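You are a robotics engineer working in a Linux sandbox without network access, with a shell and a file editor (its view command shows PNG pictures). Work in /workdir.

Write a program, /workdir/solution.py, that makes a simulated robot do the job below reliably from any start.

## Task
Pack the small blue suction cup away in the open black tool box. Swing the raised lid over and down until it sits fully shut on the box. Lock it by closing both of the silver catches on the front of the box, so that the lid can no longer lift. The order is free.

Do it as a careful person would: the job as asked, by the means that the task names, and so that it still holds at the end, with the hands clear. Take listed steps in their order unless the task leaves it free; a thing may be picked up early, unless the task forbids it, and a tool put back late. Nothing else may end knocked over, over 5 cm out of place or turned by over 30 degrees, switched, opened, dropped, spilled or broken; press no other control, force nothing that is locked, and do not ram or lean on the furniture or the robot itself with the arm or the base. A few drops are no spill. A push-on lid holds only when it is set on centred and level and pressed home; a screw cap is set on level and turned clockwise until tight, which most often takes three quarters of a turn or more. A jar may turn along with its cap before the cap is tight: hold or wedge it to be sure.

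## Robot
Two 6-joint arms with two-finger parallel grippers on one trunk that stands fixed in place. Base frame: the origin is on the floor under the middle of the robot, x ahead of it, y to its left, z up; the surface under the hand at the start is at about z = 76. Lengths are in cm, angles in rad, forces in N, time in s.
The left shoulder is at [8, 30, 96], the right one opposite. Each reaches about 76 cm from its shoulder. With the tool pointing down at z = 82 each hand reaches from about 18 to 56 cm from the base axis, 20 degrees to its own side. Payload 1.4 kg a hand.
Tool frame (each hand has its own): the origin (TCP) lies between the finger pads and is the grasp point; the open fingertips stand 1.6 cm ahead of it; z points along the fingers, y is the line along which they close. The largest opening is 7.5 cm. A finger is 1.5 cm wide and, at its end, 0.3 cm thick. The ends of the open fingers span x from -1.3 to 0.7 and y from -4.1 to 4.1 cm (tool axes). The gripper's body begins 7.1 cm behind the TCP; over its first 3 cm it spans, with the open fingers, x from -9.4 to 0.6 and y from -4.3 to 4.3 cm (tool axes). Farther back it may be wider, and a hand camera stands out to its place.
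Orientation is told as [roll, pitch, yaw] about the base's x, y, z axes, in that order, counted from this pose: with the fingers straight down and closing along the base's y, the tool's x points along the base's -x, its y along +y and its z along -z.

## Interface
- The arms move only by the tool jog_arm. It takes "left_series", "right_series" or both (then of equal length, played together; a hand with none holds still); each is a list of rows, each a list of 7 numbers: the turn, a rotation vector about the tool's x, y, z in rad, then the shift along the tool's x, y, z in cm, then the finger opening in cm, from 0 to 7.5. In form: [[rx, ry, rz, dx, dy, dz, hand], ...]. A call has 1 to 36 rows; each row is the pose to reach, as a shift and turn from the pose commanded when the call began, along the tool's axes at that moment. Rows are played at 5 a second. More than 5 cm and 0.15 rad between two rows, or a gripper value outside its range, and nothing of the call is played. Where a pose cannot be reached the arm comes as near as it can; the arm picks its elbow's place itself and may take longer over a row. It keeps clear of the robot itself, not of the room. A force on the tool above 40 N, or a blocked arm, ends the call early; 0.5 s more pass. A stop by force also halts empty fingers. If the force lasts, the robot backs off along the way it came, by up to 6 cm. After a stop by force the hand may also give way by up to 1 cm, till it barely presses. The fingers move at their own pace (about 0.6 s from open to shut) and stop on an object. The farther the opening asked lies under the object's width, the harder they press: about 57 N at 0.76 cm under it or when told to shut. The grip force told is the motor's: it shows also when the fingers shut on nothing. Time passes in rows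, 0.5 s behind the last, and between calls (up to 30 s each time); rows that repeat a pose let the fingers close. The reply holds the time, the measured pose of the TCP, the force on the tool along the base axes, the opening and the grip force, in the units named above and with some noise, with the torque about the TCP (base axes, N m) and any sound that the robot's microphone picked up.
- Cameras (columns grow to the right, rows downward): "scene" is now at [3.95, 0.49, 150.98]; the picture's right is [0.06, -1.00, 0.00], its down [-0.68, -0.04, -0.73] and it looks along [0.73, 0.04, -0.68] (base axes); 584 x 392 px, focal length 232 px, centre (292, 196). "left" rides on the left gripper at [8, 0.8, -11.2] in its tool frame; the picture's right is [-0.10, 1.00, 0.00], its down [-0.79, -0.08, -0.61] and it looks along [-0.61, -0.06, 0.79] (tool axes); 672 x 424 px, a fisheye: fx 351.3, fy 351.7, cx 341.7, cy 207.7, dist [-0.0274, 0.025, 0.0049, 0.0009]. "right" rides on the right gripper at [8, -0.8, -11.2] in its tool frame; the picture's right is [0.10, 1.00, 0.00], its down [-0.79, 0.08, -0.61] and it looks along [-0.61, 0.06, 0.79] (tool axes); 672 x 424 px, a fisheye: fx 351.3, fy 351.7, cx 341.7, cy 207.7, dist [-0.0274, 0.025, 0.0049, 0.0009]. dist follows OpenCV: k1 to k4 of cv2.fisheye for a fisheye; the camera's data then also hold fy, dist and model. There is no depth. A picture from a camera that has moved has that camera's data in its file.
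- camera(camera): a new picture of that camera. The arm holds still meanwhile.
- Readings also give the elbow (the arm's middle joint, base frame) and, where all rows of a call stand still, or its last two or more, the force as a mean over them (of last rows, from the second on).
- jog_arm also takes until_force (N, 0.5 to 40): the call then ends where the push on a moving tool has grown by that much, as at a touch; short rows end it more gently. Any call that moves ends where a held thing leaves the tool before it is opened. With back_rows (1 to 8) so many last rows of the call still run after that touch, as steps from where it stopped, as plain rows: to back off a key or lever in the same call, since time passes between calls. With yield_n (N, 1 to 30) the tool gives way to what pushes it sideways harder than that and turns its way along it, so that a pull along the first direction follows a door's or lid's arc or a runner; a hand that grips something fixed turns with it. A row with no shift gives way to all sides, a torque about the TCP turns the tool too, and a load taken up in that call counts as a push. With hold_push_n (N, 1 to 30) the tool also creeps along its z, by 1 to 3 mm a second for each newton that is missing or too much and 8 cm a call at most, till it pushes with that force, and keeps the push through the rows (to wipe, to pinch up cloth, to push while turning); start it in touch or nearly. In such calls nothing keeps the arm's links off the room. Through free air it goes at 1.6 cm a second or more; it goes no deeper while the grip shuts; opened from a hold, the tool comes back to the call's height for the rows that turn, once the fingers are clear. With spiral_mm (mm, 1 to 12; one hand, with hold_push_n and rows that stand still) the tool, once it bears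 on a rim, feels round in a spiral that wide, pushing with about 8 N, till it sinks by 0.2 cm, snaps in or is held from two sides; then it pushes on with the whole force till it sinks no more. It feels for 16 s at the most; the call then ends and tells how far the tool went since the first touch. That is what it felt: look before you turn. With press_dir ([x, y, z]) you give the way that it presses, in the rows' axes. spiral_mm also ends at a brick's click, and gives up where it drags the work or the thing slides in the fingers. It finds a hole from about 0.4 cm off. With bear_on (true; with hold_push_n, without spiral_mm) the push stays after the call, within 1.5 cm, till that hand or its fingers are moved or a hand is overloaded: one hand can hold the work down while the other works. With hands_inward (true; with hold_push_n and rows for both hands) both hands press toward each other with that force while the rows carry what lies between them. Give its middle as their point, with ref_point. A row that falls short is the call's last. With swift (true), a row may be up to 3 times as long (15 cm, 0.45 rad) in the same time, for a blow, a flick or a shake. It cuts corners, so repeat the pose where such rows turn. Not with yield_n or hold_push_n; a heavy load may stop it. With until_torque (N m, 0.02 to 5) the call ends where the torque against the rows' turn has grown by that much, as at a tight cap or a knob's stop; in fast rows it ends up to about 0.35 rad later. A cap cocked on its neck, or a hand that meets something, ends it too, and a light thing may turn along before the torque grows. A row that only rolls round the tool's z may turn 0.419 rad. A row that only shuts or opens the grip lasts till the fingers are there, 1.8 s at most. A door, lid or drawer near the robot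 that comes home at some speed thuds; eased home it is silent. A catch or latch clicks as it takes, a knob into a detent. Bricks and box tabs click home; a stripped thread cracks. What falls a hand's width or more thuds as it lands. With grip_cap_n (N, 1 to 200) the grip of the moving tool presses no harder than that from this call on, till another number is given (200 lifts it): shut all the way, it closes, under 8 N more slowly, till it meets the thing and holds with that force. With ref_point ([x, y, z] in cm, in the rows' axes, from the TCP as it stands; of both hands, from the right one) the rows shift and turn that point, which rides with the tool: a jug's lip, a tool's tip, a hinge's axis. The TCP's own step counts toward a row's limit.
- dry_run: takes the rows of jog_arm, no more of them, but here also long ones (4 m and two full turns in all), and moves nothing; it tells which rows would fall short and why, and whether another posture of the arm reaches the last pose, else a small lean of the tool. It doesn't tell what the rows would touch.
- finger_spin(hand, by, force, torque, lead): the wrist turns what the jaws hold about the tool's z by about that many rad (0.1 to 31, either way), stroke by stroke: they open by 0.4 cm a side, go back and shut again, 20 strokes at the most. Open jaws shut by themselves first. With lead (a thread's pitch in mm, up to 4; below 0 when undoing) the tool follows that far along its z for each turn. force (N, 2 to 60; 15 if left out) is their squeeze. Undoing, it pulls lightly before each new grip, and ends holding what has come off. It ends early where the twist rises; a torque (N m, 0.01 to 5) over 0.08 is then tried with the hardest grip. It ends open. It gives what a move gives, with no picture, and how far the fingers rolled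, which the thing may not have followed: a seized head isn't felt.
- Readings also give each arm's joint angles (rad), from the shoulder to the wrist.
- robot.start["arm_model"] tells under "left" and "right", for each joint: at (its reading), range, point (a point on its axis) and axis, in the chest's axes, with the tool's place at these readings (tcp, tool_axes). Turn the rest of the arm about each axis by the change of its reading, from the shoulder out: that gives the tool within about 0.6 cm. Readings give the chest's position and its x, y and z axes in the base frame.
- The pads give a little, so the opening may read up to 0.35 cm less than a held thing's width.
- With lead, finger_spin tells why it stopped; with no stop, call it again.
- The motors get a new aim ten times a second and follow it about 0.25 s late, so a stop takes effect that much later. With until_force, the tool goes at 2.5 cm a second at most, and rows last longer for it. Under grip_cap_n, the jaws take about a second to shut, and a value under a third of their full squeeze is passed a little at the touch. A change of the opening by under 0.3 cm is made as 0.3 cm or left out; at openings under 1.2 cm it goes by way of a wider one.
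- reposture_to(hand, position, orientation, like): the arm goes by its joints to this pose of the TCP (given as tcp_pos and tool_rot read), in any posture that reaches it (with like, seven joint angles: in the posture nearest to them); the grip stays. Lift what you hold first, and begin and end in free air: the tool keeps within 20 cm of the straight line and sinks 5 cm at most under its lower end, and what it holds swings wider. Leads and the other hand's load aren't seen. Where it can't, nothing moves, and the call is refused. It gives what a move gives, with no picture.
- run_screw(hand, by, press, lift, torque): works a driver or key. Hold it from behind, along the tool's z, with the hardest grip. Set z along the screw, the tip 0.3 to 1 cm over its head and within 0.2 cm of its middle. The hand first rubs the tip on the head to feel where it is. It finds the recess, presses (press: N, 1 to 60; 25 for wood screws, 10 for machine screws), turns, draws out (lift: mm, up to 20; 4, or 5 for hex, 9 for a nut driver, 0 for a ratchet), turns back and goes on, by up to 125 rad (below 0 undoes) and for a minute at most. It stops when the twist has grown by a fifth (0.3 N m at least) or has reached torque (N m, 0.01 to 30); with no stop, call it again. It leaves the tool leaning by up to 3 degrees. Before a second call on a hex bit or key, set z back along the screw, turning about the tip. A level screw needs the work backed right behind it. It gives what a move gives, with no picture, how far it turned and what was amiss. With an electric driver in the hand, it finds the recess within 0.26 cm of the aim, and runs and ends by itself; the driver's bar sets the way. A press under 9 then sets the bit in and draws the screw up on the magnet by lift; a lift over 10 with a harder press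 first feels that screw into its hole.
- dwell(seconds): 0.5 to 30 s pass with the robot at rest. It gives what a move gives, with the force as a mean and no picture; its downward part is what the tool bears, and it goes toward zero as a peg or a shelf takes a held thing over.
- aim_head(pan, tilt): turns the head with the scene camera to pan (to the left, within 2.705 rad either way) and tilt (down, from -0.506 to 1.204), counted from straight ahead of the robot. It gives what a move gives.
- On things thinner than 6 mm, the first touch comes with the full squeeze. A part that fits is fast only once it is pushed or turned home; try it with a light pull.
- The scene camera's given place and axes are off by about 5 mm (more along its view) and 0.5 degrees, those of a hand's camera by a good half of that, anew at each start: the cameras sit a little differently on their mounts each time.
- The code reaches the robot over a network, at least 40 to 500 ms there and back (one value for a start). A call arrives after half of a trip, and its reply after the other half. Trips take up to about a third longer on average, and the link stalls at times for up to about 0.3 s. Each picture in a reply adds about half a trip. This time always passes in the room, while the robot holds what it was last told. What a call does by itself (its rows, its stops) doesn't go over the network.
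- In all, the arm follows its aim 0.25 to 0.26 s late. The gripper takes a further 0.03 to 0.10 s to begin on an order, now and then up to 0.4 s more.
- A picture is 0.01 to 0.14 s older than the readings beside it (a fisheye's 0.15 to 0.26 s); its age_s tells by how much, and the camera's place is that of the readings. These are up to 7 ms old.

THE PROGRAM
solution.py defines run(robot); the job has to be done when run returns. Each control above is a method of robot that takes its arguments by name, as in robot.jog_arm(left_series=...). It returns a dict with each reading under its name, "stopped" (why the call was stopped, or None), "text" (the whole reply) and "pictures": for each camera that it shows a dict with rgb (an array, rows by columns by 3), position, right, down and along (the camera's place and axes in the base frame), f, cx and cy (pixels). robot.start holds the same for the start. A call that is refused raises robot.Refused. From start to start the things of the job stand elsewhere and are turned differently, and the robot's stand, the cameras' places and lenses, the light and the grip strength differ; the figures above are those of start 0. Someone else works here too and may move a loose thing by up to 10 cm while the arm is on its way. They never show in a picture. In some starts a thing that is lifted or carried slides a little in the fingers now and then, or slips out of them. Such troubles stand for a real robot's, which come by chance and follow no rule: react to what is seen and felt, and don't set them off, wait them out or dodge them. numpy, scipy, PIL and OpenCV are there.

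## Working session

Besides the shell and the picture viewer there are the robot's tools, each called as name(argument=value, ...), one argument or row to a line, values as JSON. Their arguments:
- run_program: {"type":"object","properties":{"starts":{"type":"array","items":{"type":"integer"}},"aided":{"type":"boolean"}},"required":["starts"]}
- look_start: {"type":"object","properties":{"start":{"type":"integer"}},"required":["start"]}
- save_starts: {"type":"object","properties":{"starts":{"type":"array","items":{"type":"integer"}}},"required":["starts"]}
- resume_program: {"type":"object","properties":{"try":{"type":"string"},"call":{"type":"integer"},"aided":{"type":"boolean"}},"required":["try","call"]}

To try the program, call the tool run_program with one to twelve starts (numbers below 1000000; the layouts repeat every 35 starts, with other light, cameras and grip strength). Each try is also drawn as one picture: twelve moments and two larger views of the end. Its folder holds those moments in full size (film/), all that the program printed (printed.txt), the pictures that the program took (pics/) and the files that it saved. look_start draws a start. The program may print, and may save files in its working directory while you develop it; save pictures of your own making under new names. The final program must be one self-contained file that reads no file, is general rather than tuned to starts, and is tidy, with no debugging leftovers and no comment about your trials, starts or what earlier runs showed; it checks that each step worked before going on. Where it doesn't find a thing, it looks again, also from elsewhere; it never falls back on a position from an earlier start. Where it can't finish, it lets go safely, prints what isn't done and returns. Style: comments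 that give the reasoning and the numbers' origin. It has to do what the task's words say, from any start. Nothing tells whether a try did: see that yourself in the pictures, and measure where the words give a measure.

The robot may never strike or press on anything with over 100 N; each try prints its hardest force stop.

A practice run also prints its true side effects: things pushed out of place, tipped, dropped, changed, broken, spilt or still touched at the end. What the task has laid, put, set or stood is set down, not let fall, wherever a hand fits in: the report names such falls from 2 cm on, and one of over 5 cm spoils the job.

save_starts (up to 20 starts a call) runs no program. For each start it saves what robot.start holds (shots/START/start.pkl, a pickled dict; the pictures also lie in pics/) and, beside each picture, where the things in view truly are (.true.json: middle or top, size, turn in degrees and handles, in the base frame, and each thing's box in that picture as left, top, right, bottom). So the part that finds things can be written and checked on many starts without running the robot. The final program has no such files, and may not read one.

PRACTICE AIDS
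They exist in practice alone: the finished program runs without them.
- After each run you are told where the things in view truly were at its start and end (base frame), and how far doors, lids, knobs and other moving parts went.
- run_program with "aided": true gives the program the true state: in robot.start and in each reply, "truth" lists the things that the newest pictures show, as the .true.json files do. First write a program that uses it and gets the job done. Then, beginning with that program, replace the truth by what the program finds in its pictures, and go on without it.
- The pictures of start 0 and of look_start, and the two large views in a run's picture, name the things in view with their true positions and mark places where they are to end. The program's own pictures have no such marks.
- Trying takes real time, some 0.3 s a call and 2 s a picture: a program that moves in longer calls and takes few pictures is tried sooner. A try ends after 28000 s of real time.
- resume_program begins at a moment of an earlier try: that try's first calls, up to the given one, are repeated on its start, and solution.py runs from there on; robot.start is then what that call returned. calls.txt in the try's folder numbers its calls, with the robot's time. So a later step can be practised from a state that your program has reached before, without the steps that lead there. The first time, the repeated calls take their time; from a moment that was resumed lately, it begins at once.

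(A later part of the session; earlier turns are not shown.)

View /workdir/pics/z.png

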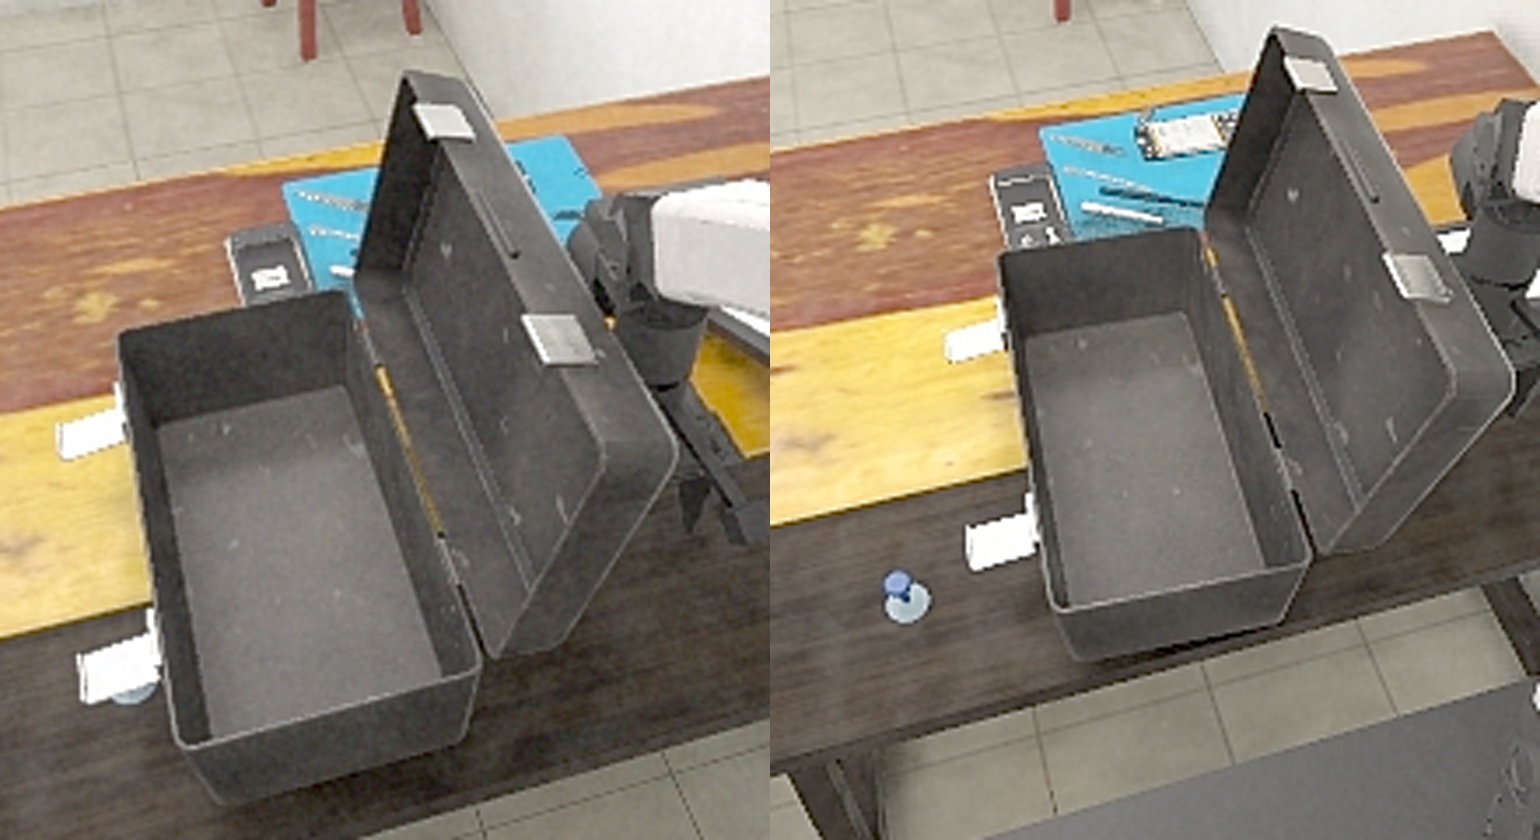

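```bash
mkdir -p /workdir/dev; cd /workdir/dev; cat > lib0.py <<'E'
import numpy as np, cv2, pickle
from scipy.spatial.transform import Rotation as Rot
R0=np.diag([-1.,1.,-1.])
def rv(v): return Rot.from_rotvec(np.asarray(v,float)).as_matrix()
def logR(R): return Rot.from_matrix(R).as_rotvec()
def rpy2R(r): return Rot.from_euler('xyz',r).as_matrix()@R0
def R2rpy(R): return Rot.from_matrix(R@R0.T).as_euler('xyz')
def unit(v): v=np.asarray(v,float); return v/np.linalg.norm(v)
def toolR(az,tilt,roll=0.):
    """az: heading, tilt: from straight down toward heading, roll about own z (deg)"""
    a,t,r=np.radians([az,tilt,roll])
    return rv([0,0,a])@rv([0,-t,0])@R0@rv([0,0,r])
class Kin:
    def __init__(s,start,side):
        m=start['arm_model'][side]; c=np.array(start['chest position']); A=np.array(start['chest axes']).T
        s.idx=[i for i in range(7) if np.linalg.norm(m['axis'][i])>0.5]
        s.q0=np.array(m['at'])[s.idx]; s.lim=np.array(m['range'])[s.idx]
        s.pt=np.array(m['point'])[s.idx]@A.T+c; s.ax=np.array([unit(a) for a in np.array(m['axis'])[s.idx]])@A.T
        s.p0=A@np.array(m['tcp'])+c; s.R0=Rot.from_matrix(A@np.array(m['tool_axes']).T).as_matrix()
        s.K=[np.array([[0,-a[2],a[1]],[a[2],0,-a[0]],[-a[1],a[0],0]]) for a in s.ax]
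    def fk(s,q):
        R=np.eye(3);t=np.zeros(3);P=[];X=[]
        for i in range(6):
            P.append(R@s.pt[i]+t);X.append(R@s.ax[i])
            d=q[i]-s.q0[i];Ri=np.eye(3)+np.sin(d)*s.K[i]+(1-np.cos(d))*s.K[i]@s.K[i]
            t=t+R@(s.pt[i]-Ri@s.pt[i]);R=R@Ri
        return R@s.p0+t,R@s.R0,np.array(P),np.array(X)
    def ik(s,p,R,q=None,n=60):
        q=s.q0.copy() if q is None else np.array(q,float)
        for _ in range(n):
            pp,RR,P,X=s.fk(q)
            e=np.r_[p-pp,20*logR(R@RR.T)]
            if np.linalg.norm(e)<0.01:break
            J=np.vstack([np.cross(X,pp-P).T,20*X.T])
            dq=np.linalg.solve(J.T@J+1.0*np.eye(6),J.T@e)
            dq*=min(1,0.3/np.abs(dq).max())
            q=np.clip(q+dq,s.lim[:,0],s.lim[:,1]); q[2]=max(q[2],0.3)
        return q,np.linalg.norm(e)
class Bot:
    def __init__(s,robot):
        s.r=robot;s.last=robot.start;s.log=[];s.grip={h:robot.start[h+'_width'] for h in('left','right')}
        s.cmd={h:s.pose(h) for h in('left','right')}
    def pose(s,h): return np.array(s.last[h+'_tcp_pos']),rpy2R(s.last[h+'_tool_rot'])
    def keep(s,r,tag=''):
        s.last=r;s.log.append((tag,r));return r
    def move(s,h,wps,grip=None,step=3.0,rstep=0.12,hold=0,tag='',**kw):
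        p0,R0_=s.pose(h)
        if grip is not None:s.grip[h]=grip
        seq=[];p,R=p0,R0_
        for (pn,Rn) in wps:
            pn=np.array(pn,float);w=logR(R.T@Rn);n=max(1,int(np.ceil(max(np.linalg.norm(pn-p)/step,np.linalg.norm(w)/rstep))))
            seq+=[(p+(pn-p)*k/n,R@rv(w*k/n)) for k in range(1,n+1)];p,R=pn,Rn
        seq+=[seq[-1]]*hold
        while seq:
            part,seq=seq[:36],seq[36:]
            rows=[[*logR(R0_.T@R),*(R0_.T@(p-p0)),s.grip[h]] for p,R in part]
            r=s.keep(s.r.jog_arm(**{h+'_series':[[float(x) for x in w] for w in rows]},**kw),tag)
            p0,R0_=part[-1]
            pm,Rm=s.pose(h)
            print(tag,h,'t',r['clock'],'aim',np.round(p0,1),'err',np.round(pm-p0,2),np.round(np.degrees(logR(Rm@R0_.T)),1),'F',r[h+'_contact_force'],'w',r[h+'_width'],'stop',r['stopped'],list(r.get('pictures',{})), extra(r))
            if r['stopped']:break
        return r
    def cam(s,c,tag=''): return s.keep(s.r.camera(camera=c),tag)['pictures'][c]
    def save(s): pickle.dump(s.log,open('log.pkl','wb'))
def extra(r):
    return [l for l in r['text'].split('\n') if not l.startswith(('left_','right_','clock','chest','head'))]
def truth(r):
    t=r['truth']; t=t['things'] if isinstance(t,dict) and 'things' in t else t
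    return {x['name']:x for x in t}
E
cat > e1.py <<'E'
def run(robot):
    b=Bot(robot); print(robot.start['truth'])
    try:
        b.move('left',[([39,30,100],toolR(0,0))],tag='up')
        b.move('left',[([52,24,92],toolR(-60,10))],tag='v1'); b.cam('left','v1')
        b.move('left',[([46,21,86],toolR(-80,0))],tag='v2'); b.cam('left','v2')
        b.move('left',[([46,21,100],toolR(-60,0)),([36,14,92],toolR(0,10))],tag='v3'); b.cam('left','v3')
        b.move('left',[([46,14,105],toolR(-40,10)),([50,-3,105],toolR(-60,30))],tag='v4'); b.cam('left','v4')
        b.move('right',[([32,-38,95],toolR(0,0)),([40,-40,100],toolR(60,10))],tag='v5'); b.cam('right','v5')
        r=b.keep(robot.aim_head(pan=0,tilt=0.9));print(r['text'],list(r['pictures']))
    finally: b.save()
E
cat lib0.py e1.py > ../solution.py
```

```text
(no output)
```

run_program(
  starts=[0],
  aided=true,
)

```text
start 0: the program crashed; ended at 4 s after 3 calls; force stops 0; side effects: none; picture: runs/004_start0/film.png
truly, at the start (base frame, cm): suction cup middle [56.0, 18.9, 78.1], turned -9.0 degrees; tool box middle [58.5, -2.9, 82.1], turned -178.0 degrees; tool box lid middle [59.2, -20.3, 97.9], turned to 105.0 degrees (shut 0.0, open 105.0); tool box left catch middle [69.1, 11.4, 85.4], turned to 100.0 degrees (shut 0.0, open 100.0); tool box right catch middle [46.7, 10.5, 85.4], turned to 100.0 degrees (shut 0.0, open 100.0); picture frame strut middle [57.5, -57.6, 79.8], turned to 0.0 degrees (shut -88.0, open 0.0); picture frame middle [65.3, -57.6, 81.8], turned 90.0 degrees
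truly, at the end (base frame, cm): suction cup middle [56.0, 18.9, 78.1], turned -9.0 degrees; tool box middle [58.5, -2.9, 82.1], turned -178.0 degrees; tool box lid middle [59.2, -20.3, 97.9], turned to 105.0 degrees (shut 0.0, open 105.0); tool box left catch middle [69.1, 11.4, 85.4], turned to 100.0 degrees (shut 0.0, open 100.0); tool box right catch middle [46.7, 10.5, 85.4], turned to 100.0 degrees (shut 0.0, open 100.0); picture frame strut middle [57.5, -57.6, 79.8], turned to 0.0 degrees (shut -88.0, open 0.0); picture frame middle [65.3, -57.6, 81.8], turned 90.0 degrees
truly, parts that move: tool box lid turns from 0 (shut) to 105 (open) degrees: 105 at the start, 105 to 105 on the way, 105 at the end; tool box left catch turns from 0 (shut) to 100 (open) degrees: 100 at the start, 100 to 100 on the way, 100 at the end; tool box right catch turns from 0 (shut) to 100 (open) degrees: 100 at the start, 100 to 100 on the way, 100 at the end; picture frame strut turns from -88 (shut) to 0 (open) degrees: 0 at the start, 0 to 0 on the way, 0 at the end
[{'name': 'suction cup', 'centre': [56.0, 18.9, 78.1], 'size': [3.8, 3.8, 4.2], 'yaw': -9.0, 'tilt': 0, 'foot_top_z': [76.0, 80.2]}, {'name': 'tool box', 'centre': [58.5, -2.9, 82.1], 'size': [40.0, 20.8, 12.3], 'yaw': -178.0, 'tilt': 0, 'foot_top_z': [76.0, 88.3]}, {'name': 'tool box lid', 'centre': [59.2, -20.3, 97.9], 'handles': [[59.2, -19.6, 108.9]], 'moves': 'turns', 'axis': [1.0, 0.04, 0.0], 'pivot': [58.9, -13.5, 88.4], 'now': 105.0, 'shut_open': [0.0, 105.0]}, {'name': 'tool box left catch', 'centre': [69.1, 11.4, 85.4], 'handles': [[69.0, 13.5, 85.0]], 'moves': 'turns', 'axis': [-1.0, -0.04, 0.0], 'pivot': [69.2, 8.8, 85.9], 'now': 100.0, 'shut_open': [0.0, 100.0]}, {'name': 'tool box right catch', 'centre':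 [46.7, 10.5, 85.4], 'handles': [[46.6, 12.5, 85.0]], 'moves': 'turns', 'axis': [-1.0, -0.04, 0.0], 'pivot': [46.8, 7.8, 85.9], 'now': 100.0, 'shut_open': [0.0, 100.0]}, {'name': 'picture frame strut', 'centre': [57.5, -57.6, 79.8], 'moves': 'turns', 'axis': [0.0, 1.0, 0.0], 'pivot': [59.2, -57.6, 83.6], 'now': 0.0, 'shut_open': [-88.0, 0.0]}, {'name': 'picture frame', 'centre': [65.3, -57.6, 81.8], 'size': [34.3, 25.5, 1.4], 'yaw': 90.0, 'tilt': 24, 'foot_top_z': [76.0, 87.6]}]
up left t 1.4 aim [ 39.  30. 100.] err [-0.04  0.08 -0.67] [ 0.1  0.8 -0.1] F [-3.7, 0.8, -3.9] w 7.5 stop None [] ["left joints allow a turn about the tool's z of: [2.094, -2.094]"]
v1 left t 3.8 aim [52. 24. 92.] err [0.   0.25 1.32] [ 0.  -1.   0.7] F [-2.8, 0.6, -0.2] w 7.5 stop None [] ["left joints allow a turn about the tool's z of: [1.047, -2.967]"]
Traceback (most recent call last):
  File "solution.py", line 75, in run
    b.move('left',[([46,21,86],toolR(-80,0))],tag='v2'); b.cam('left','v2')
    ~~~~~~^^^^^^^^^^^^^^^^^^^^^^^^^^^^^^^^^^^^^^^^^^^^^
  File "solution.py", line 47, in move
    p0,R0_=s.pose(h)
           ~~~~~~^^^
  File "solution.py", line 43, in pose
    def pose(s,h): return np.array(s.last[h+'_tcp_pos']),rpy2R(s.last[h+'_tool_rot'])
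                                   ~~~~~~^^^^^^^^^^^^^^
KeyError: 'left_tcp_pos'
```

```bash
cd /workdir/dev; sed -i "s/s.last=r;s.log.append((tag,r));return r/s.last=r if 'left_tcp_pos' in r else s.last;s.log.append((tag,r));return r/; s/'chest','head'))/'chest','head','left joints','right joints'))/" lib0.py; sed -i "s/; print(robot.start\['truth'\])//" e1.py; cat lib0.py e1.py > ../solution.py; ls ../runs/004_start0 ../runs/004_start0/*/; cat ../runs/004_start0/calls.txt | cut -c1-300
```

```text
../runs/004_start0:
calls.txt
film
film.png
log.pkl
pics
printed.txt
solution.py

../runs/004_start0/film/:
00_0s.png
01_0s.png
02_0s.png
03_0s.png
04_0s.png
05_0s.png
06_4s.png
07_4s.png
08_4s.png
09_4s.png
10_4s.png
11_4s.png

../runs/004_start0/pics/:
000_left.json
000_left.png
000_right.json
000_right.png
000_scene.json
000_scene.png
003_left.json
003_left.png
1 1.4 s jog_arm
2 3.8 s jog_arm
3 4.0 s camera
```

run_program(
  starts=[0],
  aided=true,
)

```text
start 0: the program ran to its end; ended at 13 s after 12 calls; force stops 0; side effects: none; picture: runs/005_start0/film.png
truly, at the start (base frame, cm): suction cup middle [56.0, 18.9, 78.1], turned -9.0 degrees; tool box middle [58.5, -2.9, 82.1], turned -178.0 degrees; tool box lid middle [59.2, -20.3, 97.9], turned to 105.0 degrees (shut 0.0, open 105.0); tool box left catch middle [69.1, 11.4, 85.4], turned to 100.0 degrees (shut 0.0, open 100.0); tool box right catch middle [46.7, 10.5, 85.4], turned to 100.0 degrees (shut 0.0, open 100.0); picture frame strut middle [57.5, -57.6, 79.8], turned to 0.0 degrees (shut -88.0, open 0.0); picture frame middle [65.3, -57.6, 81.8], turned 90.0 degrees
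truly, at the end (base frame, cm): suction cup middle [56.0, 18.9, 78.1], turned -9.0 degrees; tool box middle [58.5, -2.9, 82.1], turned -178.0 degrees; tool box lid middle [59.2, -20.3, 97.9], turned to 105.0 degrees (shut 0.0, open 105.0); tool box left catch middle [69.1, 11.4, 85.4], turned to 100.0 degrees (shut 0.0, open 100.0); tool box right catch middle [46.7, 10.5, 85.4], turned to 100.0 degrees (shut 0.0, open 100.0); picture frame strut middle [57.5, -57.6, 79.8], turned to 0.0 degrees (shut -88.0, open 0.0); picture frame middle [65.3, -57.6, 81.8], turned 90.0 degrees
truly, parts that move: tool box lid turns from 0 (shut) to 105 (open) degrees: 105 at the start, 105 to 105 on the way, 105 at the end; tool box left catch turns from 0 (shut) to 100 (open) degrees: 100 at the start, 100 to 100 on the way, 100 at the end; tool box right catch turns from 0 (shut) to 100 (open) degrees: 100 at the start, 100 to 100 on the way, 100 at the end; picture frame strut turns from -88 (shut) to 0 (open) degrees: 0 at the start, 0 to 0 on the way, 0 at the end
up left t 1.4 aim [ 39.  30. 100.] err [-0.04  0.08 -0.67] [ 0.1  0.8 -0.1] F [-3.7, 0.8, -3.9] w 7.5 stop None [] []
v1 left t 3.8 aim [52. 24. 92.] err [0.   0.25 1.32] [ 0.  -1.   0.7] F [-2.8, 0.6, -0.2] w 7.5 stop None [] []
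v2 left t 5.5 aim [46. 21. 86.] err [ 0.05 -0.2  -0.85] [-0.4  0.9 -0.3] F [8.3, -2.5, -1.1] w 7.5 stop None [] []
v3 left t 7.2 aim [36. 14. 92.] err [9.59 6.66 5.39] [  5.7   8.5 -64.1] F [-3.4, 1.5, -2.8] w 7.5 stop None [] ['left hand out of reach, approached as far as the arm can: row 5 (row 5: joint 4 at its end (1 is at the shoulder); short by 2.9 cm and 0.07 rad)']
v4 left t 8.2 aim [ 50.  -3. 105.] err [-4.45 23.27 -7.12] [25.8 13.5 -1.9] F [2.5, -0.8, 0.6] w 7.5 stop None [] ['left hand out of reach, approached as far as the arm can: row 1 (row 1: joint 4 at its end (1 is at the shoulder); short by 1.9 cm and 0.07 rad)']
v5 right t 11.9 aim [ 40. -40. 100.] err [ 0.05 -0.01  0.11] [-0.5 -0.2  0. ] F [-1.8, 1.8, -1.3] w 7.5 stop None [] []
clock: 13.4
left_tcp_pos: [45.55, 20.26, 97.88]
left_tool_rot: [0.012, -0.018, -1.086]
left_contact_force: [0.6, 0.2, 0.0]
left_moment: [0.0, 0.01, -0.01]
left_width: 7.5
left_grip_force: 0.1
left_joint angles: [0.316, 0.682, 0.0, 0.909, 1.529, 1.569, -0.77]
left_elbow: [23.7, 24.2, 116.51]
right_tcp_pos: [40.06, -40.02, 100.11]
right_tool_rot: [-0.007, -0.171, 1.047]
right_contact_force: [-2.8, 1.8, -1.5]
right_moment: [-0.03, -0.02, -0.01]
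right_width: 7.5
right_grip_force: 0.1
right_joint angles: [-0.244, 0.325, 0.0, 1.344, 1.421, 1.408, -1.288]
right_elbow: [16.1, -32.51, 120.99]
chest position: [0.01, -0.0, 96.01]
chest axes: [[1.0, 0.0, 0.0], [0.0, 1.0, 0.0], [0.0, 0.0, 1.0]]
head pan, tilt: [0.0, 0.899] []
```

```bash
cd /workdir/dev; cat > show.py <<'E'
import sys,pickle,cv2,numpy as np,glob
# usage: show.py run [indices or tags...] ; montage of the program's pictures
d=glob.glob(f'/workdir/runs/{int(sys.argv[1]):03d}_*')[0]
log=pickle.load(open(d+'/log.pkl','rb'))
P=[(t,c,p) for t,r in log for c,p in r.get('pictures',{}).items()]
print([(i,t,c) for i,(t,c,p) in enumerate(P)])
sel=[int(a) for a in sys.argv[2:]] or range(len(P))
ims=[]
for i in sel:
    t,c,p=P[i];im=((p['rgb'][:,:,::-1]/255.)**0.7*255).astype(np.uint8)
    if c!='scene': im=im[::-1,::-1]
    o=np.zeros((424,672,3),np.uint8);o[:im.shape[0],:im.shape[1]]=im
    cv2.putText(o,f'{i} {t} {c}',(5,20),0,0.6,(0,255,255),2);ims.append(o)
n=2 if len(ims)<=6 else 3
while len(ims)%n: ims.append(ims[0]*0)
cv2.imwrite('/workdir/pics/s.png',np.vstack([np.hstack(ims[i:i+n]) for i in range(0,len(ims),n)]))
E
python3 show.py 5
```

```text
[(0, 'v1', 'left'), (1, 'v2', 'left'), (2, 'v3', 'left'), (3, 'v4', 'left'), (4, 'v5', 'right')]
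```

View /workdir/pics/s.png

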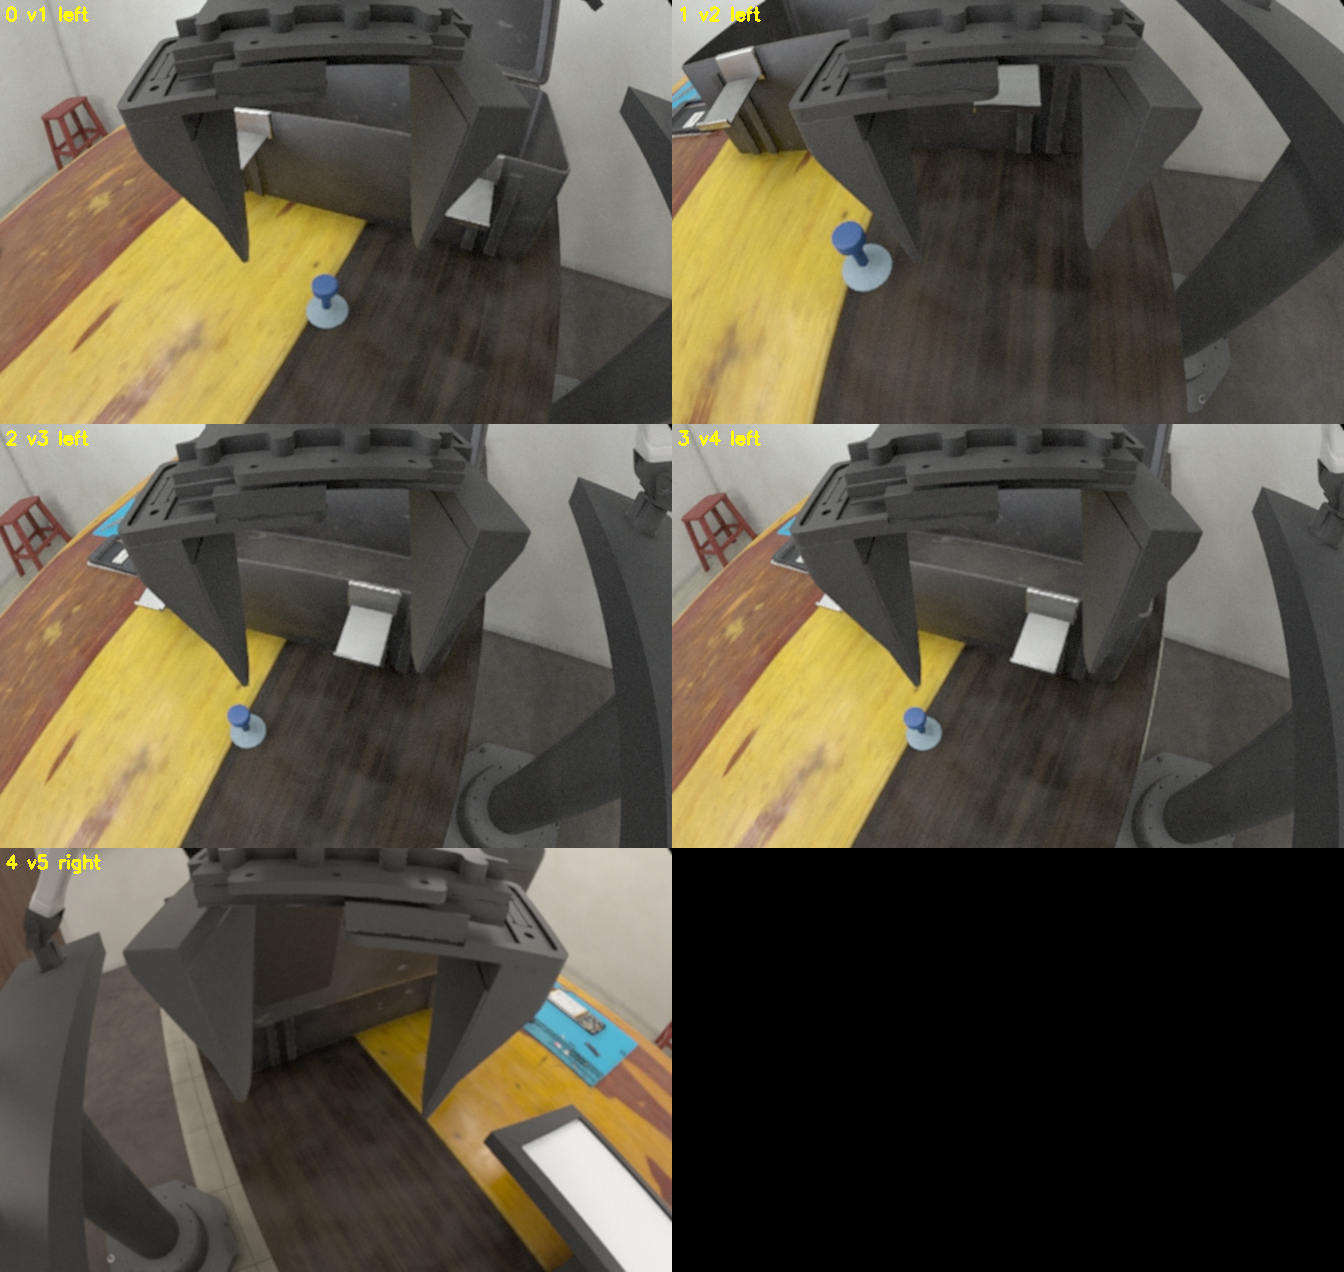

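View /workdir/runs/005_start0/film.png

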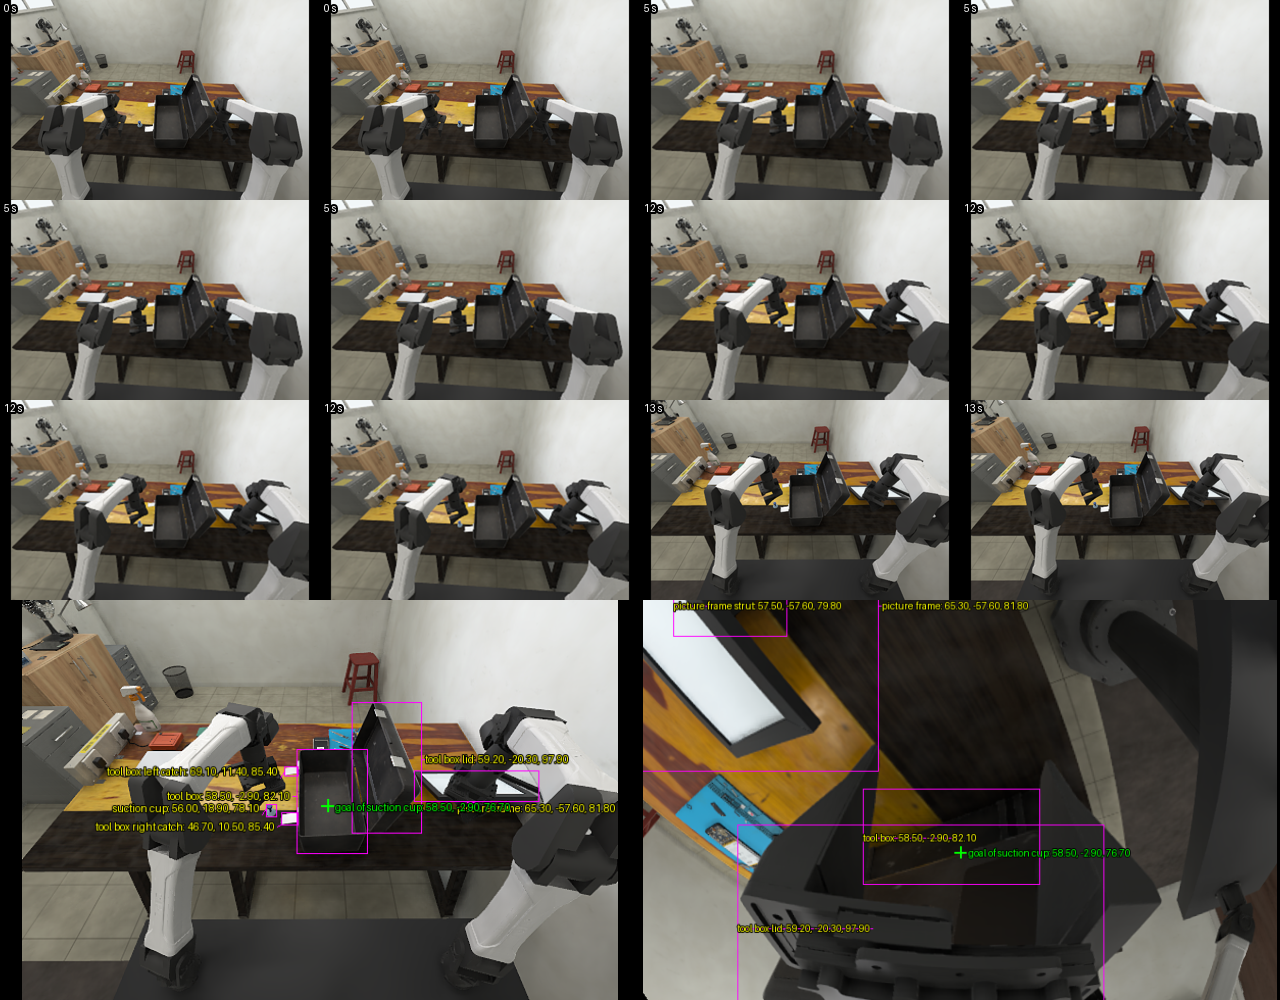

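```bash
cd /workdir/dev; cat > plan0.py <<'E'
TABLE=76.0
def hand_spheres(w):
    h=w/2;S=[]
    for s in(-1,1):
        S+=[(-0.3,s*(h+.15),1.0,.6),(-0.3,s*(h+.15),0,.8),(-0.5,s*(h+.2),-1.5,1.0),(-0.9,s*(h+.5),-3.2,1.3),(-1,s*(h+1.0),-5.2,1.7),(-3.5,s*(h+1.0),-5.8,1.7),(-6,s*(h+1.0),-7,1.7)]
        S+=[(x,s*2.6,-8.8,2.0) for x in(-1.2,-4.4,-7.6)]
    S+=[(-7.6,0,-8.8,2),(-4.4,0,-12,3.4),(-4.4,0,-16,3.4),(1.5,0,-11,2),(4.5,0,-11.8,2.0),(8.6,0,-12,3.0)]
    return np.array(S)
class Arm(Kin):
    def frames(s,Q):
        n=len(Q);R=np.tile(np.eye(3),(n,1,1));t=np.zeros((n,3));P=[]
        for i in range(6):
            P.append(R@s.pt[i]+t);d=(Q[:,i]-s.q0[i])[:,None,None]
            Ri=np.eye(3)+np.sin(d)*s.K[i]+(1-np.cos(d))*(s.K[i]@s.K[i])
            t=t+np.einsum('nij,nj->ni',R,s.pt[i]-Ri@s.pt[i]);R=R@Ri
        return R@s.p0+t,R@s.R0,np.stack(P,1)
    def spheres(s,p,R,P,w):
        H=hand_spheres(w);C=p[:,None]+np.einsum('nij,mj->nmi',R,H[:,:3])
        f=np.linspace(0,1,6)[None,:,None]
        L=np.concatenate([P[:,2:3]*(1-f)+P[:,3:4]*f,P[:,4:5],(P[:,3:4]+P[:,4:5])/2],1)
        return np.concatenate([C,L],1),np.r_[H[:,3],[4.0]*8]
def sdf(C,box):
    c,R,h=box;d=np.abs((C-c)@R)-h
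    return np.linalg.norm(np.maximum(d,0),axis=-1)+np.minimum(d.max(-1),0)
def solve(arm,Q,res,smooth=3.0,first=None,iters=40):
    Q=np.array(Q,float);K=len(Q);lo,hi=arm.lim[:,0]+.08,arm.lim[:,1]-.08;lo=lo.copy();lo[2]=0.45;lo[4]=0.3;hi[4]=2.84
    def allres(Q,k):
        p,R,P=arm.frames(Q)
        return np.concatenate([res(k,Q,p,R,P),30*np.maximum(0,lo-Q),30*np.maximum(0,Q-hi)],1)
    D=np.diff(np.eye(K+1),axis=0)[:,1:] if first is not None else np.diff(np.eye(K),axis=0)
    D=smooth*np.kron(D,np.eye(6));b=np.zeros(len(D))
    if first is not None:b[:6]=smooth*np.array(first)
    ks=np.arange(K);cost=lambda Q:(allres(Q,ks)**2).sum()+((D@Q.ravel()-b)**2).sum()
    c=cost(Q);lam=1.0;E=np.vstack([np.zeros(6),1e-4*np.eye(6)])
    for _ in range(iters):
        r=allres((Q[:,None]+E).reshape(-1,6),np.repeat(ks,7)).reshape(K,7,-1);J=(r[:,1:]-r[:,:1])/1e-4
        H=D.T@D;g=D.T@(D@Q.ravel()-b)+np.einsum('kim,km->ki',J,r[:,0]).ravel()
        for k in ks:H[6*k:6*k+6,6*k:6*k+6]+=J[k]@J[k].T
        for _ in range(8):
            Qn=Q-np.linalg.solve(H+lam*np.eye(6*K),g).reshape(K,6);cn=cost(Qn)
            if cn<c:break
            lam*=5
        else:break
        Q,gain,c=Qn,c-cn,cn;lam=max(lam/4,.01)
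        if gain<1e-3:break
    return Q,c
class Box:
    def __init__(s,x,y,yaw): s.o=np.array([x,y,TABLE]);s.R=rv([0,0,yaw])
    def at(s,p): return s.o+np.asarray(p,float)@s.R.T
    def lidR(s,a): return s.R@rv([np.radians(a),0,0])
    def lid(s,a,p): return s.at([0,-10.6,12.4])+np.asarray(p,float)@s.lidR(a).T
    def solids(s,lid):
        return [(s.at([0,0,6.15]),s.R,np.array([20,10.5,6.15])),(s.lid(lid,[0,10.7,2.7]),s.lidR(lid),np.array([20,10.5,2.7]))]
TOP=(np.array([80,0,TABLE-10]),np.eye(3),np.array([52,100,10]))
def qnow(b,h): return np.delete(b.last[h+'_joint angles'],2)
def follow(b,arm,h,Q,**kw):
    Q=np.vstack([qnow(b,h),Q]);F=[]
    for a,c in zip(Q[:-1],Q[1:]):
        n=max(1,int(np.abs(c-a).max()/0.1));F+=[a+(c-a)*k/n for k in range(1,n+1)]
    p,R,_=arm.frames(np.array(F));return b.move(h,list(zip(p,R)),**kw)
def transit(arm,q0,q1,obs,w,margin=3):
    K=12;Q=np.linspace(q0,q1,K+1)[1:]
    def res(k,Q,p,R,P):
        C,r=arm.spheres(p,R,P,w);d=np.min([sdf(C,o) for o in obs],0)-r
        return np.c_[np.maximum(0,margin-d)*.7,(k==K-1)[:,None]*100*(Q-q1),2*np.maximum(0,-d)]
    Q,c=solve(arm,Q,res,smooth=12,first=q0);C,r=arm.spheres(*arm.frames(Q),w)
    print('transit clear',np.round((np.min([sdf(C,o) for o in obs],0)-r).min(1),1));return Q
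E
cat > e2.py <<'E'
def run(robot):
    b=Bot(robot);T=truth(robot.start);c=T['tool box']['centre'];ax=T['tool box lid']['axis']
    B=Box(c[0],c[1],np.arctan2(ax[1],ax[0]));A={h:Arm(robot.start,h) for h in('left','right')}
    def st(r):
        T=truth(r);print('   ',[(k[-9:],v.get('now',v['centre'])) for k,v in T.items() if 'tool' in k or 'cup' in k])
    try:
        angs=np.array([115,110,105,100,95,90,85,80,75,70,65,60,55,50,45,40,30,20,10,2.])
        tg=np.array([B.lid(a,[-14,17,5.2]) for a in angs]);arm=A['right']
        nn=np.array([B.lidR(a)[:,2] for a in angs]);cc=np.array([B.lid(a,[0,10.7,2.7]) for a in angs]);RR=np.array([B.lidR(a) for a in angs])
        def res(k,Q,p,R,P):
            C,r=arm.spheres(p,R,P,0);L=np.einsum('nmi,nij->nmj',C-cc[k][:,None],RR[k]);d=sdf(L,(0,np.eye(3),np.array([20,10.5,2.7])))-r
            need=np.minimum(3,0.3*np.linalg.norm(C-(p+1.6*R[:,:,2])[:,None],axis=2))
            return np.c_[3*(p+1.6*R[:,:,2]-tg[k]),np.maximum(0,need-d),2*(R[:,:,2]+nn[k])]
        q,_=arm.ik(tg[0],toolR(45,80));Q,cst=solve(arm,np.tile(q,(len(angs),1)),res);print(cst,np.round(Q[::3],2))
        b.grip['right']=0
        follow(b,arm,'right',transit(arm,qnow(b,'right'),Q[0],B.solids(105)+[TOP],0),tag='to')
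        for k in range(1,len(angs)):
            r=follow(b,arm,'right',Q[k:k+1],tag=f'a{angs[k]}',step=1.0);st(r)
            if k in(3,8):st(b.keep(robot.camera(camera='scene')))
            if truth(r)['tool box lid']['now']<1:break
        st(b.keep(robot.camera(camera='scene')))
    finally: b.save()
E
cat lib0.py plan0.py e2.py > ../solution.py
```

```text
(no output)
```

run_program(
  starts=[0],
  aided=true,
)

```text
start 0: the program ran to its end; ended at 17 s after 14 calls; force stops 0; side effects: none; picture: runs/006_start0/film.png
truly, at the start (base frame, cm): suction cup middle [56.0, 18.9, 78.1], turned -9.0 degrees; tool box middle [58.5, -2.9, 82.1], turned -178.0 degrees; tool box lid middle [59.2, -20.3, 97.9], turned to 105.0 degrees (shut 0.0, open 105.0); tool box left catch middle [69.1, 11.4, 85.4], turned to 100.0 degrees (shut 0.0, open 100.0); tool box right catch middle [46.7, 10.5, 85.4], turned to 100.0 degrees (shut 0.0, open 100.0); picture frame strut middle [57.5, -57.6, 79.8], turned to 0.0 degrees (shut -88.0, open 0.0); picture frame middle [65.3, -57.6, 81.8], turned 90.0 degrees
truly, at the end (base frame, cm): suction cup middle [56.0, 18.9, 78.1], turned -9.0 degrees; tool box middle [58.5, -2.9, 82.2], turned -178.0 degrees; tool box lid middle [58.5, -2.5, 92.6], turned to -0.0 degrees (shut 0.0, open 105.0); tool box left catch middle [69.1, 11.4, 85.4], turned to 100.0 degrees (shut 0.0, open 100.0); tool box right catch middle [46.7, 10.5, 85.4], turned to 100.0 degrees (shut 0.0, open 100.0)
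truly, parts that move: tool box lid turns from 0 (shut) to 105 (open) degrees: 105 at the start, -0 to 105 on the way, -0 at the end; tool box left catch turns from 0 (shut) to 100 (open) degrees: 100 at the start, 100 to 100 on the way, 100 at the end; tool box right catch turns from 0 (shut) to 100 (open) degrees: 100 at the start, 100 to 100 on the way, 100 at the end; picture frame strut turns from -88 (shut) to 0 (open) degrees: 0 at the start, 0 to 0 on the way, 0 at the end
 err [-0.07 -0.26  0.12] [ 0.5  0.4 -0.5] F [-3.3, 1.2, -2.6] w 0.0 stop None [] []
    [('ction cup', [56.0, 18.9, 78.1]), ('tool box', [58.5, -2.9, 82.2]), ('l box lid', 99.2), ('eft catch', 100.0), ('ght catch', 100.0)]
    [('ction cup', [56.0, 18.9, 78.1]), ('tool box', [58.5, -2.9, 82.2]), ('l box lid', 99.2), ('eft catch', 100.0), ('ght catch', 100.0)]
a95.0 right t 10.0 aim [ 45.  -22.3 105.3] err [-0.01  0.11  0.21] [ 0.1 -0.1  0.4] F [-3.2, 2.2, -2.7] w 0.0 stop None [] []
    [('ction cup', [56.0, 18.9, 78.1]), ('tool box', [58.5, -2.9, 82.2]), ('l box lid', 93.0), ('eft catch', 100.0), ('ght catch', 100.0)]
a90.0 right t 11.3 aim [ 45.  -20.8 105.8] err [0.   0.09 0.13] [ 0.1 -0.2  0.1] F [4.8, -5.8, -0.7] w 0.0 stop None [] []
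    [('ction cup', [56.0, 18.9, 78.1]), ('tool box', [58.5, -2.9, 82.2]), ('l box lid', 88.2), ('eft catch', 100.0), ('ght catch', 100.0)]
a85.0 right t 12.3 aim [ 45.  -19.3 106.2] err [-0.13  0.06  0.05] [-0.1  0.2  0.1] F [0.8, -2.8, -1.8] w 0.0 stop None [] []
    [('ction cup', [56.0, 18.9, 78.1]), ('tool box', [58.5, -2.9, 82.2]), ('l box lid', 83.3), ('eft catch', 100.0), ('ght catch', 100.0)]
a80.0 right t 13.3 aim [ 45.  -17.8 106.5] err [0.01 0.16 0.39] [ 0.3 -0.8 -0.1] F [-0.8, -0.5, -0.9] w 0.0 stop None [] []
    [('ction cup', [56.0, 18.9, 78.1]), ('tool box', [58.5, -2.9, 82.2]), ('l box lid', 78.3), ('eft catch', 100.0), ('ght catch', 100.0)]
a75.0 right t 14.3 aim [ 45.  -16.2 106.7] err [-0.1   0.04  0.2 ] [-0.2 -0.2  0.2] F [-4.9, 0.9, -1.8] w 0.0 stop None [] []
    [('ction cup', [56.0, 18.9, 78.1]), ('tool box', [58.5, -2.9, 82.2]), ('l box lid', 73.7), ('eft catch', 100.0), ('ght catch', 100.0)]
    [('ction cup', [56.0, 18.9, 78.1]), ('tool box', [58.5, -2.9, 82.2]), ('l box lid', 73.7), ('eft catch', 100.0), ('ght catch', 100.0)]
a70.0 right t 15.5 aim [ 44.9 -14.7 106.8] err [-0.04  0.03 -0.55] [-0.1  0.7  0.1] F [5.3, -2.8, 0.0] w 0.0 stop None [] []
    [('ction cup', [56.0, 18.9, 78.1]), ('tool box', [58.5, -2.9, 82.2]), ('l box lid', 66.6), ('eft catch', 100.0), ('ght catch', 100.0)]
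a65.0 right t 16.6 aim [ 44.9 -13.1 106.8] err [-0.    0.06 -0.32] [0.2 0.3 0.2] F [-2.2, -0.2, -1.5] w 0.0 stop None [] ['heard: thud']
    [('ction cup', [56.0, 18.9, 78.1]), ('tool box', [58.5, -2.9, 82.2]), ('l box lid', -0.0), ('eft catch', 100.0), ('ght catch', 100.0)]
    [('ction cup', [56.0, 18.9, 78.1]), ('tool box', [58.5, -2.9, 82.2]), ('l box lid', -0.0), ('eft catch', 100.0), ('ght catch', 100.0)]
```

```bash
cd /workdir/dev; cat > e3.py <<'E'
def run(robot):
    b=Bot(robot);T=truth(robot.start);c=T['tool box']['centre'];ax=T['tool box lid']['axis']
    B=Box(c[0],c[1],np.arctan2(ax[1],ax[0]));A={h:Arm(robot.start,h) for h in('left','right')}
    try:
        arm=A['left'];b.keep(robot.aim_head(pan=0.2,tilt=0.5));b.grip['left']=0
        for roll,g in((0,0),(90,0),(0,7.5)):
            b.grip['left']=g
            q,e=arm.ik(np.array([24,2,138.]),toolR(-70,115,roll));print(q,e)
            follow(b,arm,'left',q[None],tag='show',hold=2);b.cam('scene',f'r{roll}');b.cam('left',f'r{roll}')
    finally: b.save()
E
cat lib0.py plan0.py e3.py > ../solution.py
```

```text
(no output)
```

run_program(
  starts=[8],
  aided=true,
)

```text
start 8: the program ran to its end; ended at 17 s after 10 calls; force stops 0; side effects: none; picture: runs/007_start8/film.png
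truly, at the start (base frame, cm): suction cup middle [55.1, 22.7, 78.1], turned -73.0 degrees; tool box middle [65.1, 2.9, 82.1], turned -176.0 degrees; tool box lid middle [66.2, -14.5, 97.9], turned to 105.0 degrees (shut 0.0, open 105.0); tool box left catch middle [75.4, 17.4, 85.4], turned to 100.0 degrees (shut 0.0, open 100.0); tool box right catch middle [53.1, 16.0, 85.4], turned to 100.0 degrees (shut 0.0, open 100.0); picture frame strut middle [62.5, -62.6, 79.8], turned to 0.0 degrees (shut -88.0, open 0.0)
truly, at the end (base frame, cm): tool box middle [65.1, 2.9, 82.1], turned -176.0 degrees; tool box lid middle [66.2, -14.5, 97.9], turned to 105.0 degrees (shut 0.0, open 105.0); tool box right catch middle [53.1, 16.0, 85.4], turned to 100.0 degrees (shut 0.0, open 100.0); picture frame strut middle [62.5, -62.6, 79.8], turned to 0.0 degrees (shut -88.0, open 0.0)
truly, parts that move: tool box lid turns from 0 (shut) to 105 (open) degrees: 105 at the start, 105 to 105 on the way, 105 at the end; tool box left catch turns from 0 (shut) to 100 (open) degrees: 100 at the start, 100 to 100 on the way, 100 at the end; tool box right catch turns from 0 (shut) to 100 (open) degrees: 100 at the start, 100 to 100 on the way, 100 at the end; picture frame strut turns from -88 (shut) to 0 (open) degrees: 0 at the start, 0 to 0 on the way, 0 at the end
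[ 0.78012825 -0.52355709  1.80727589 -0.18925168  1.17293697  0.19719723] 0.0004826588360553099
show left t 8.0 aim [ 24.   2. 138.] err [ 0.41 -0.01 -0.17] [0.4 0.3 0.6] F [1.1, 0.1, 2.0] w 0.0 stop None [] []
[ 1.0540585  -0.57520425  1.99391575 -0.28978308  1.41884491 -1.49940344] 0.0004101854102588277
show left t 12.5 aim [ 24.   2. 138.] err [-0.25 -0.14  0.04] [-0.1 -0.  -0.8] F [1.4, 0.0, 1.7] w 0.0 stop None [] []
[ 0.78012825 -0.52355709  1.80727589 -0.18925168  1.17293697  0.19719723] 0.0004826588360553099
show left t 16.9 aim [ 24.   2. 138.] err [-0.11  0.1  -0.04] [-0.2 -0.6  0.3] F [-2.1, 0.2, -2.9] w 7.48 stop None [] []
```

```bash
cd /workdir/dev; cat > v1.py <<'E'
exec(open('lib0.py').read());exec(open('plan0.py').read())
log=pickle.load(open('/workdir/runs/007_start8/log.pkl','rb'))
ims=[]
for t,r in log:
    if 'left_tcp_pos' in r:last=r
    if 'scene' in r.get('pictures',{}):
        c=r['pictures']['scene'];p=np.array(last['left_tcp_pos']);R=rpy2R(last['left_tool_rot'])
        def pr(X):
            d=X-c['position'];return np.array([c['cx']+c['f']*(d@c['right'])/(d@c['along']),c['cy']+c['f']*(d@c['down'])/(d@c['along'])]),d@c['along']
        k=2.5;o=pr(p-9*R[:,2])[0]-[130,100]
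        im=cv2.warpAffine(((c['rgb'][:,:,::-1]/255.)**.6*255).astype(np.uint8),np.array([[k,0,-o[0]*k],[0,k,-o[1]*k]]),(650,500),flags=cv2.INTER_CUBIC)
        im2=im.copy()
        for s in hand_spheres(last['left_width']):
            u,z=pr(p+R@s[:3]);cv2.circle(im2,tuple(((u-o)*k).astype(int)),int(s[3]*c['f']/z*k),(0,255,0),1)
        ims.append(np.hstack([im,im2]))
cv2.imwrite('/workdir/pics/s.png',np.vstack(ims))
E
python3 v1.py
```

```text
(no output)
```

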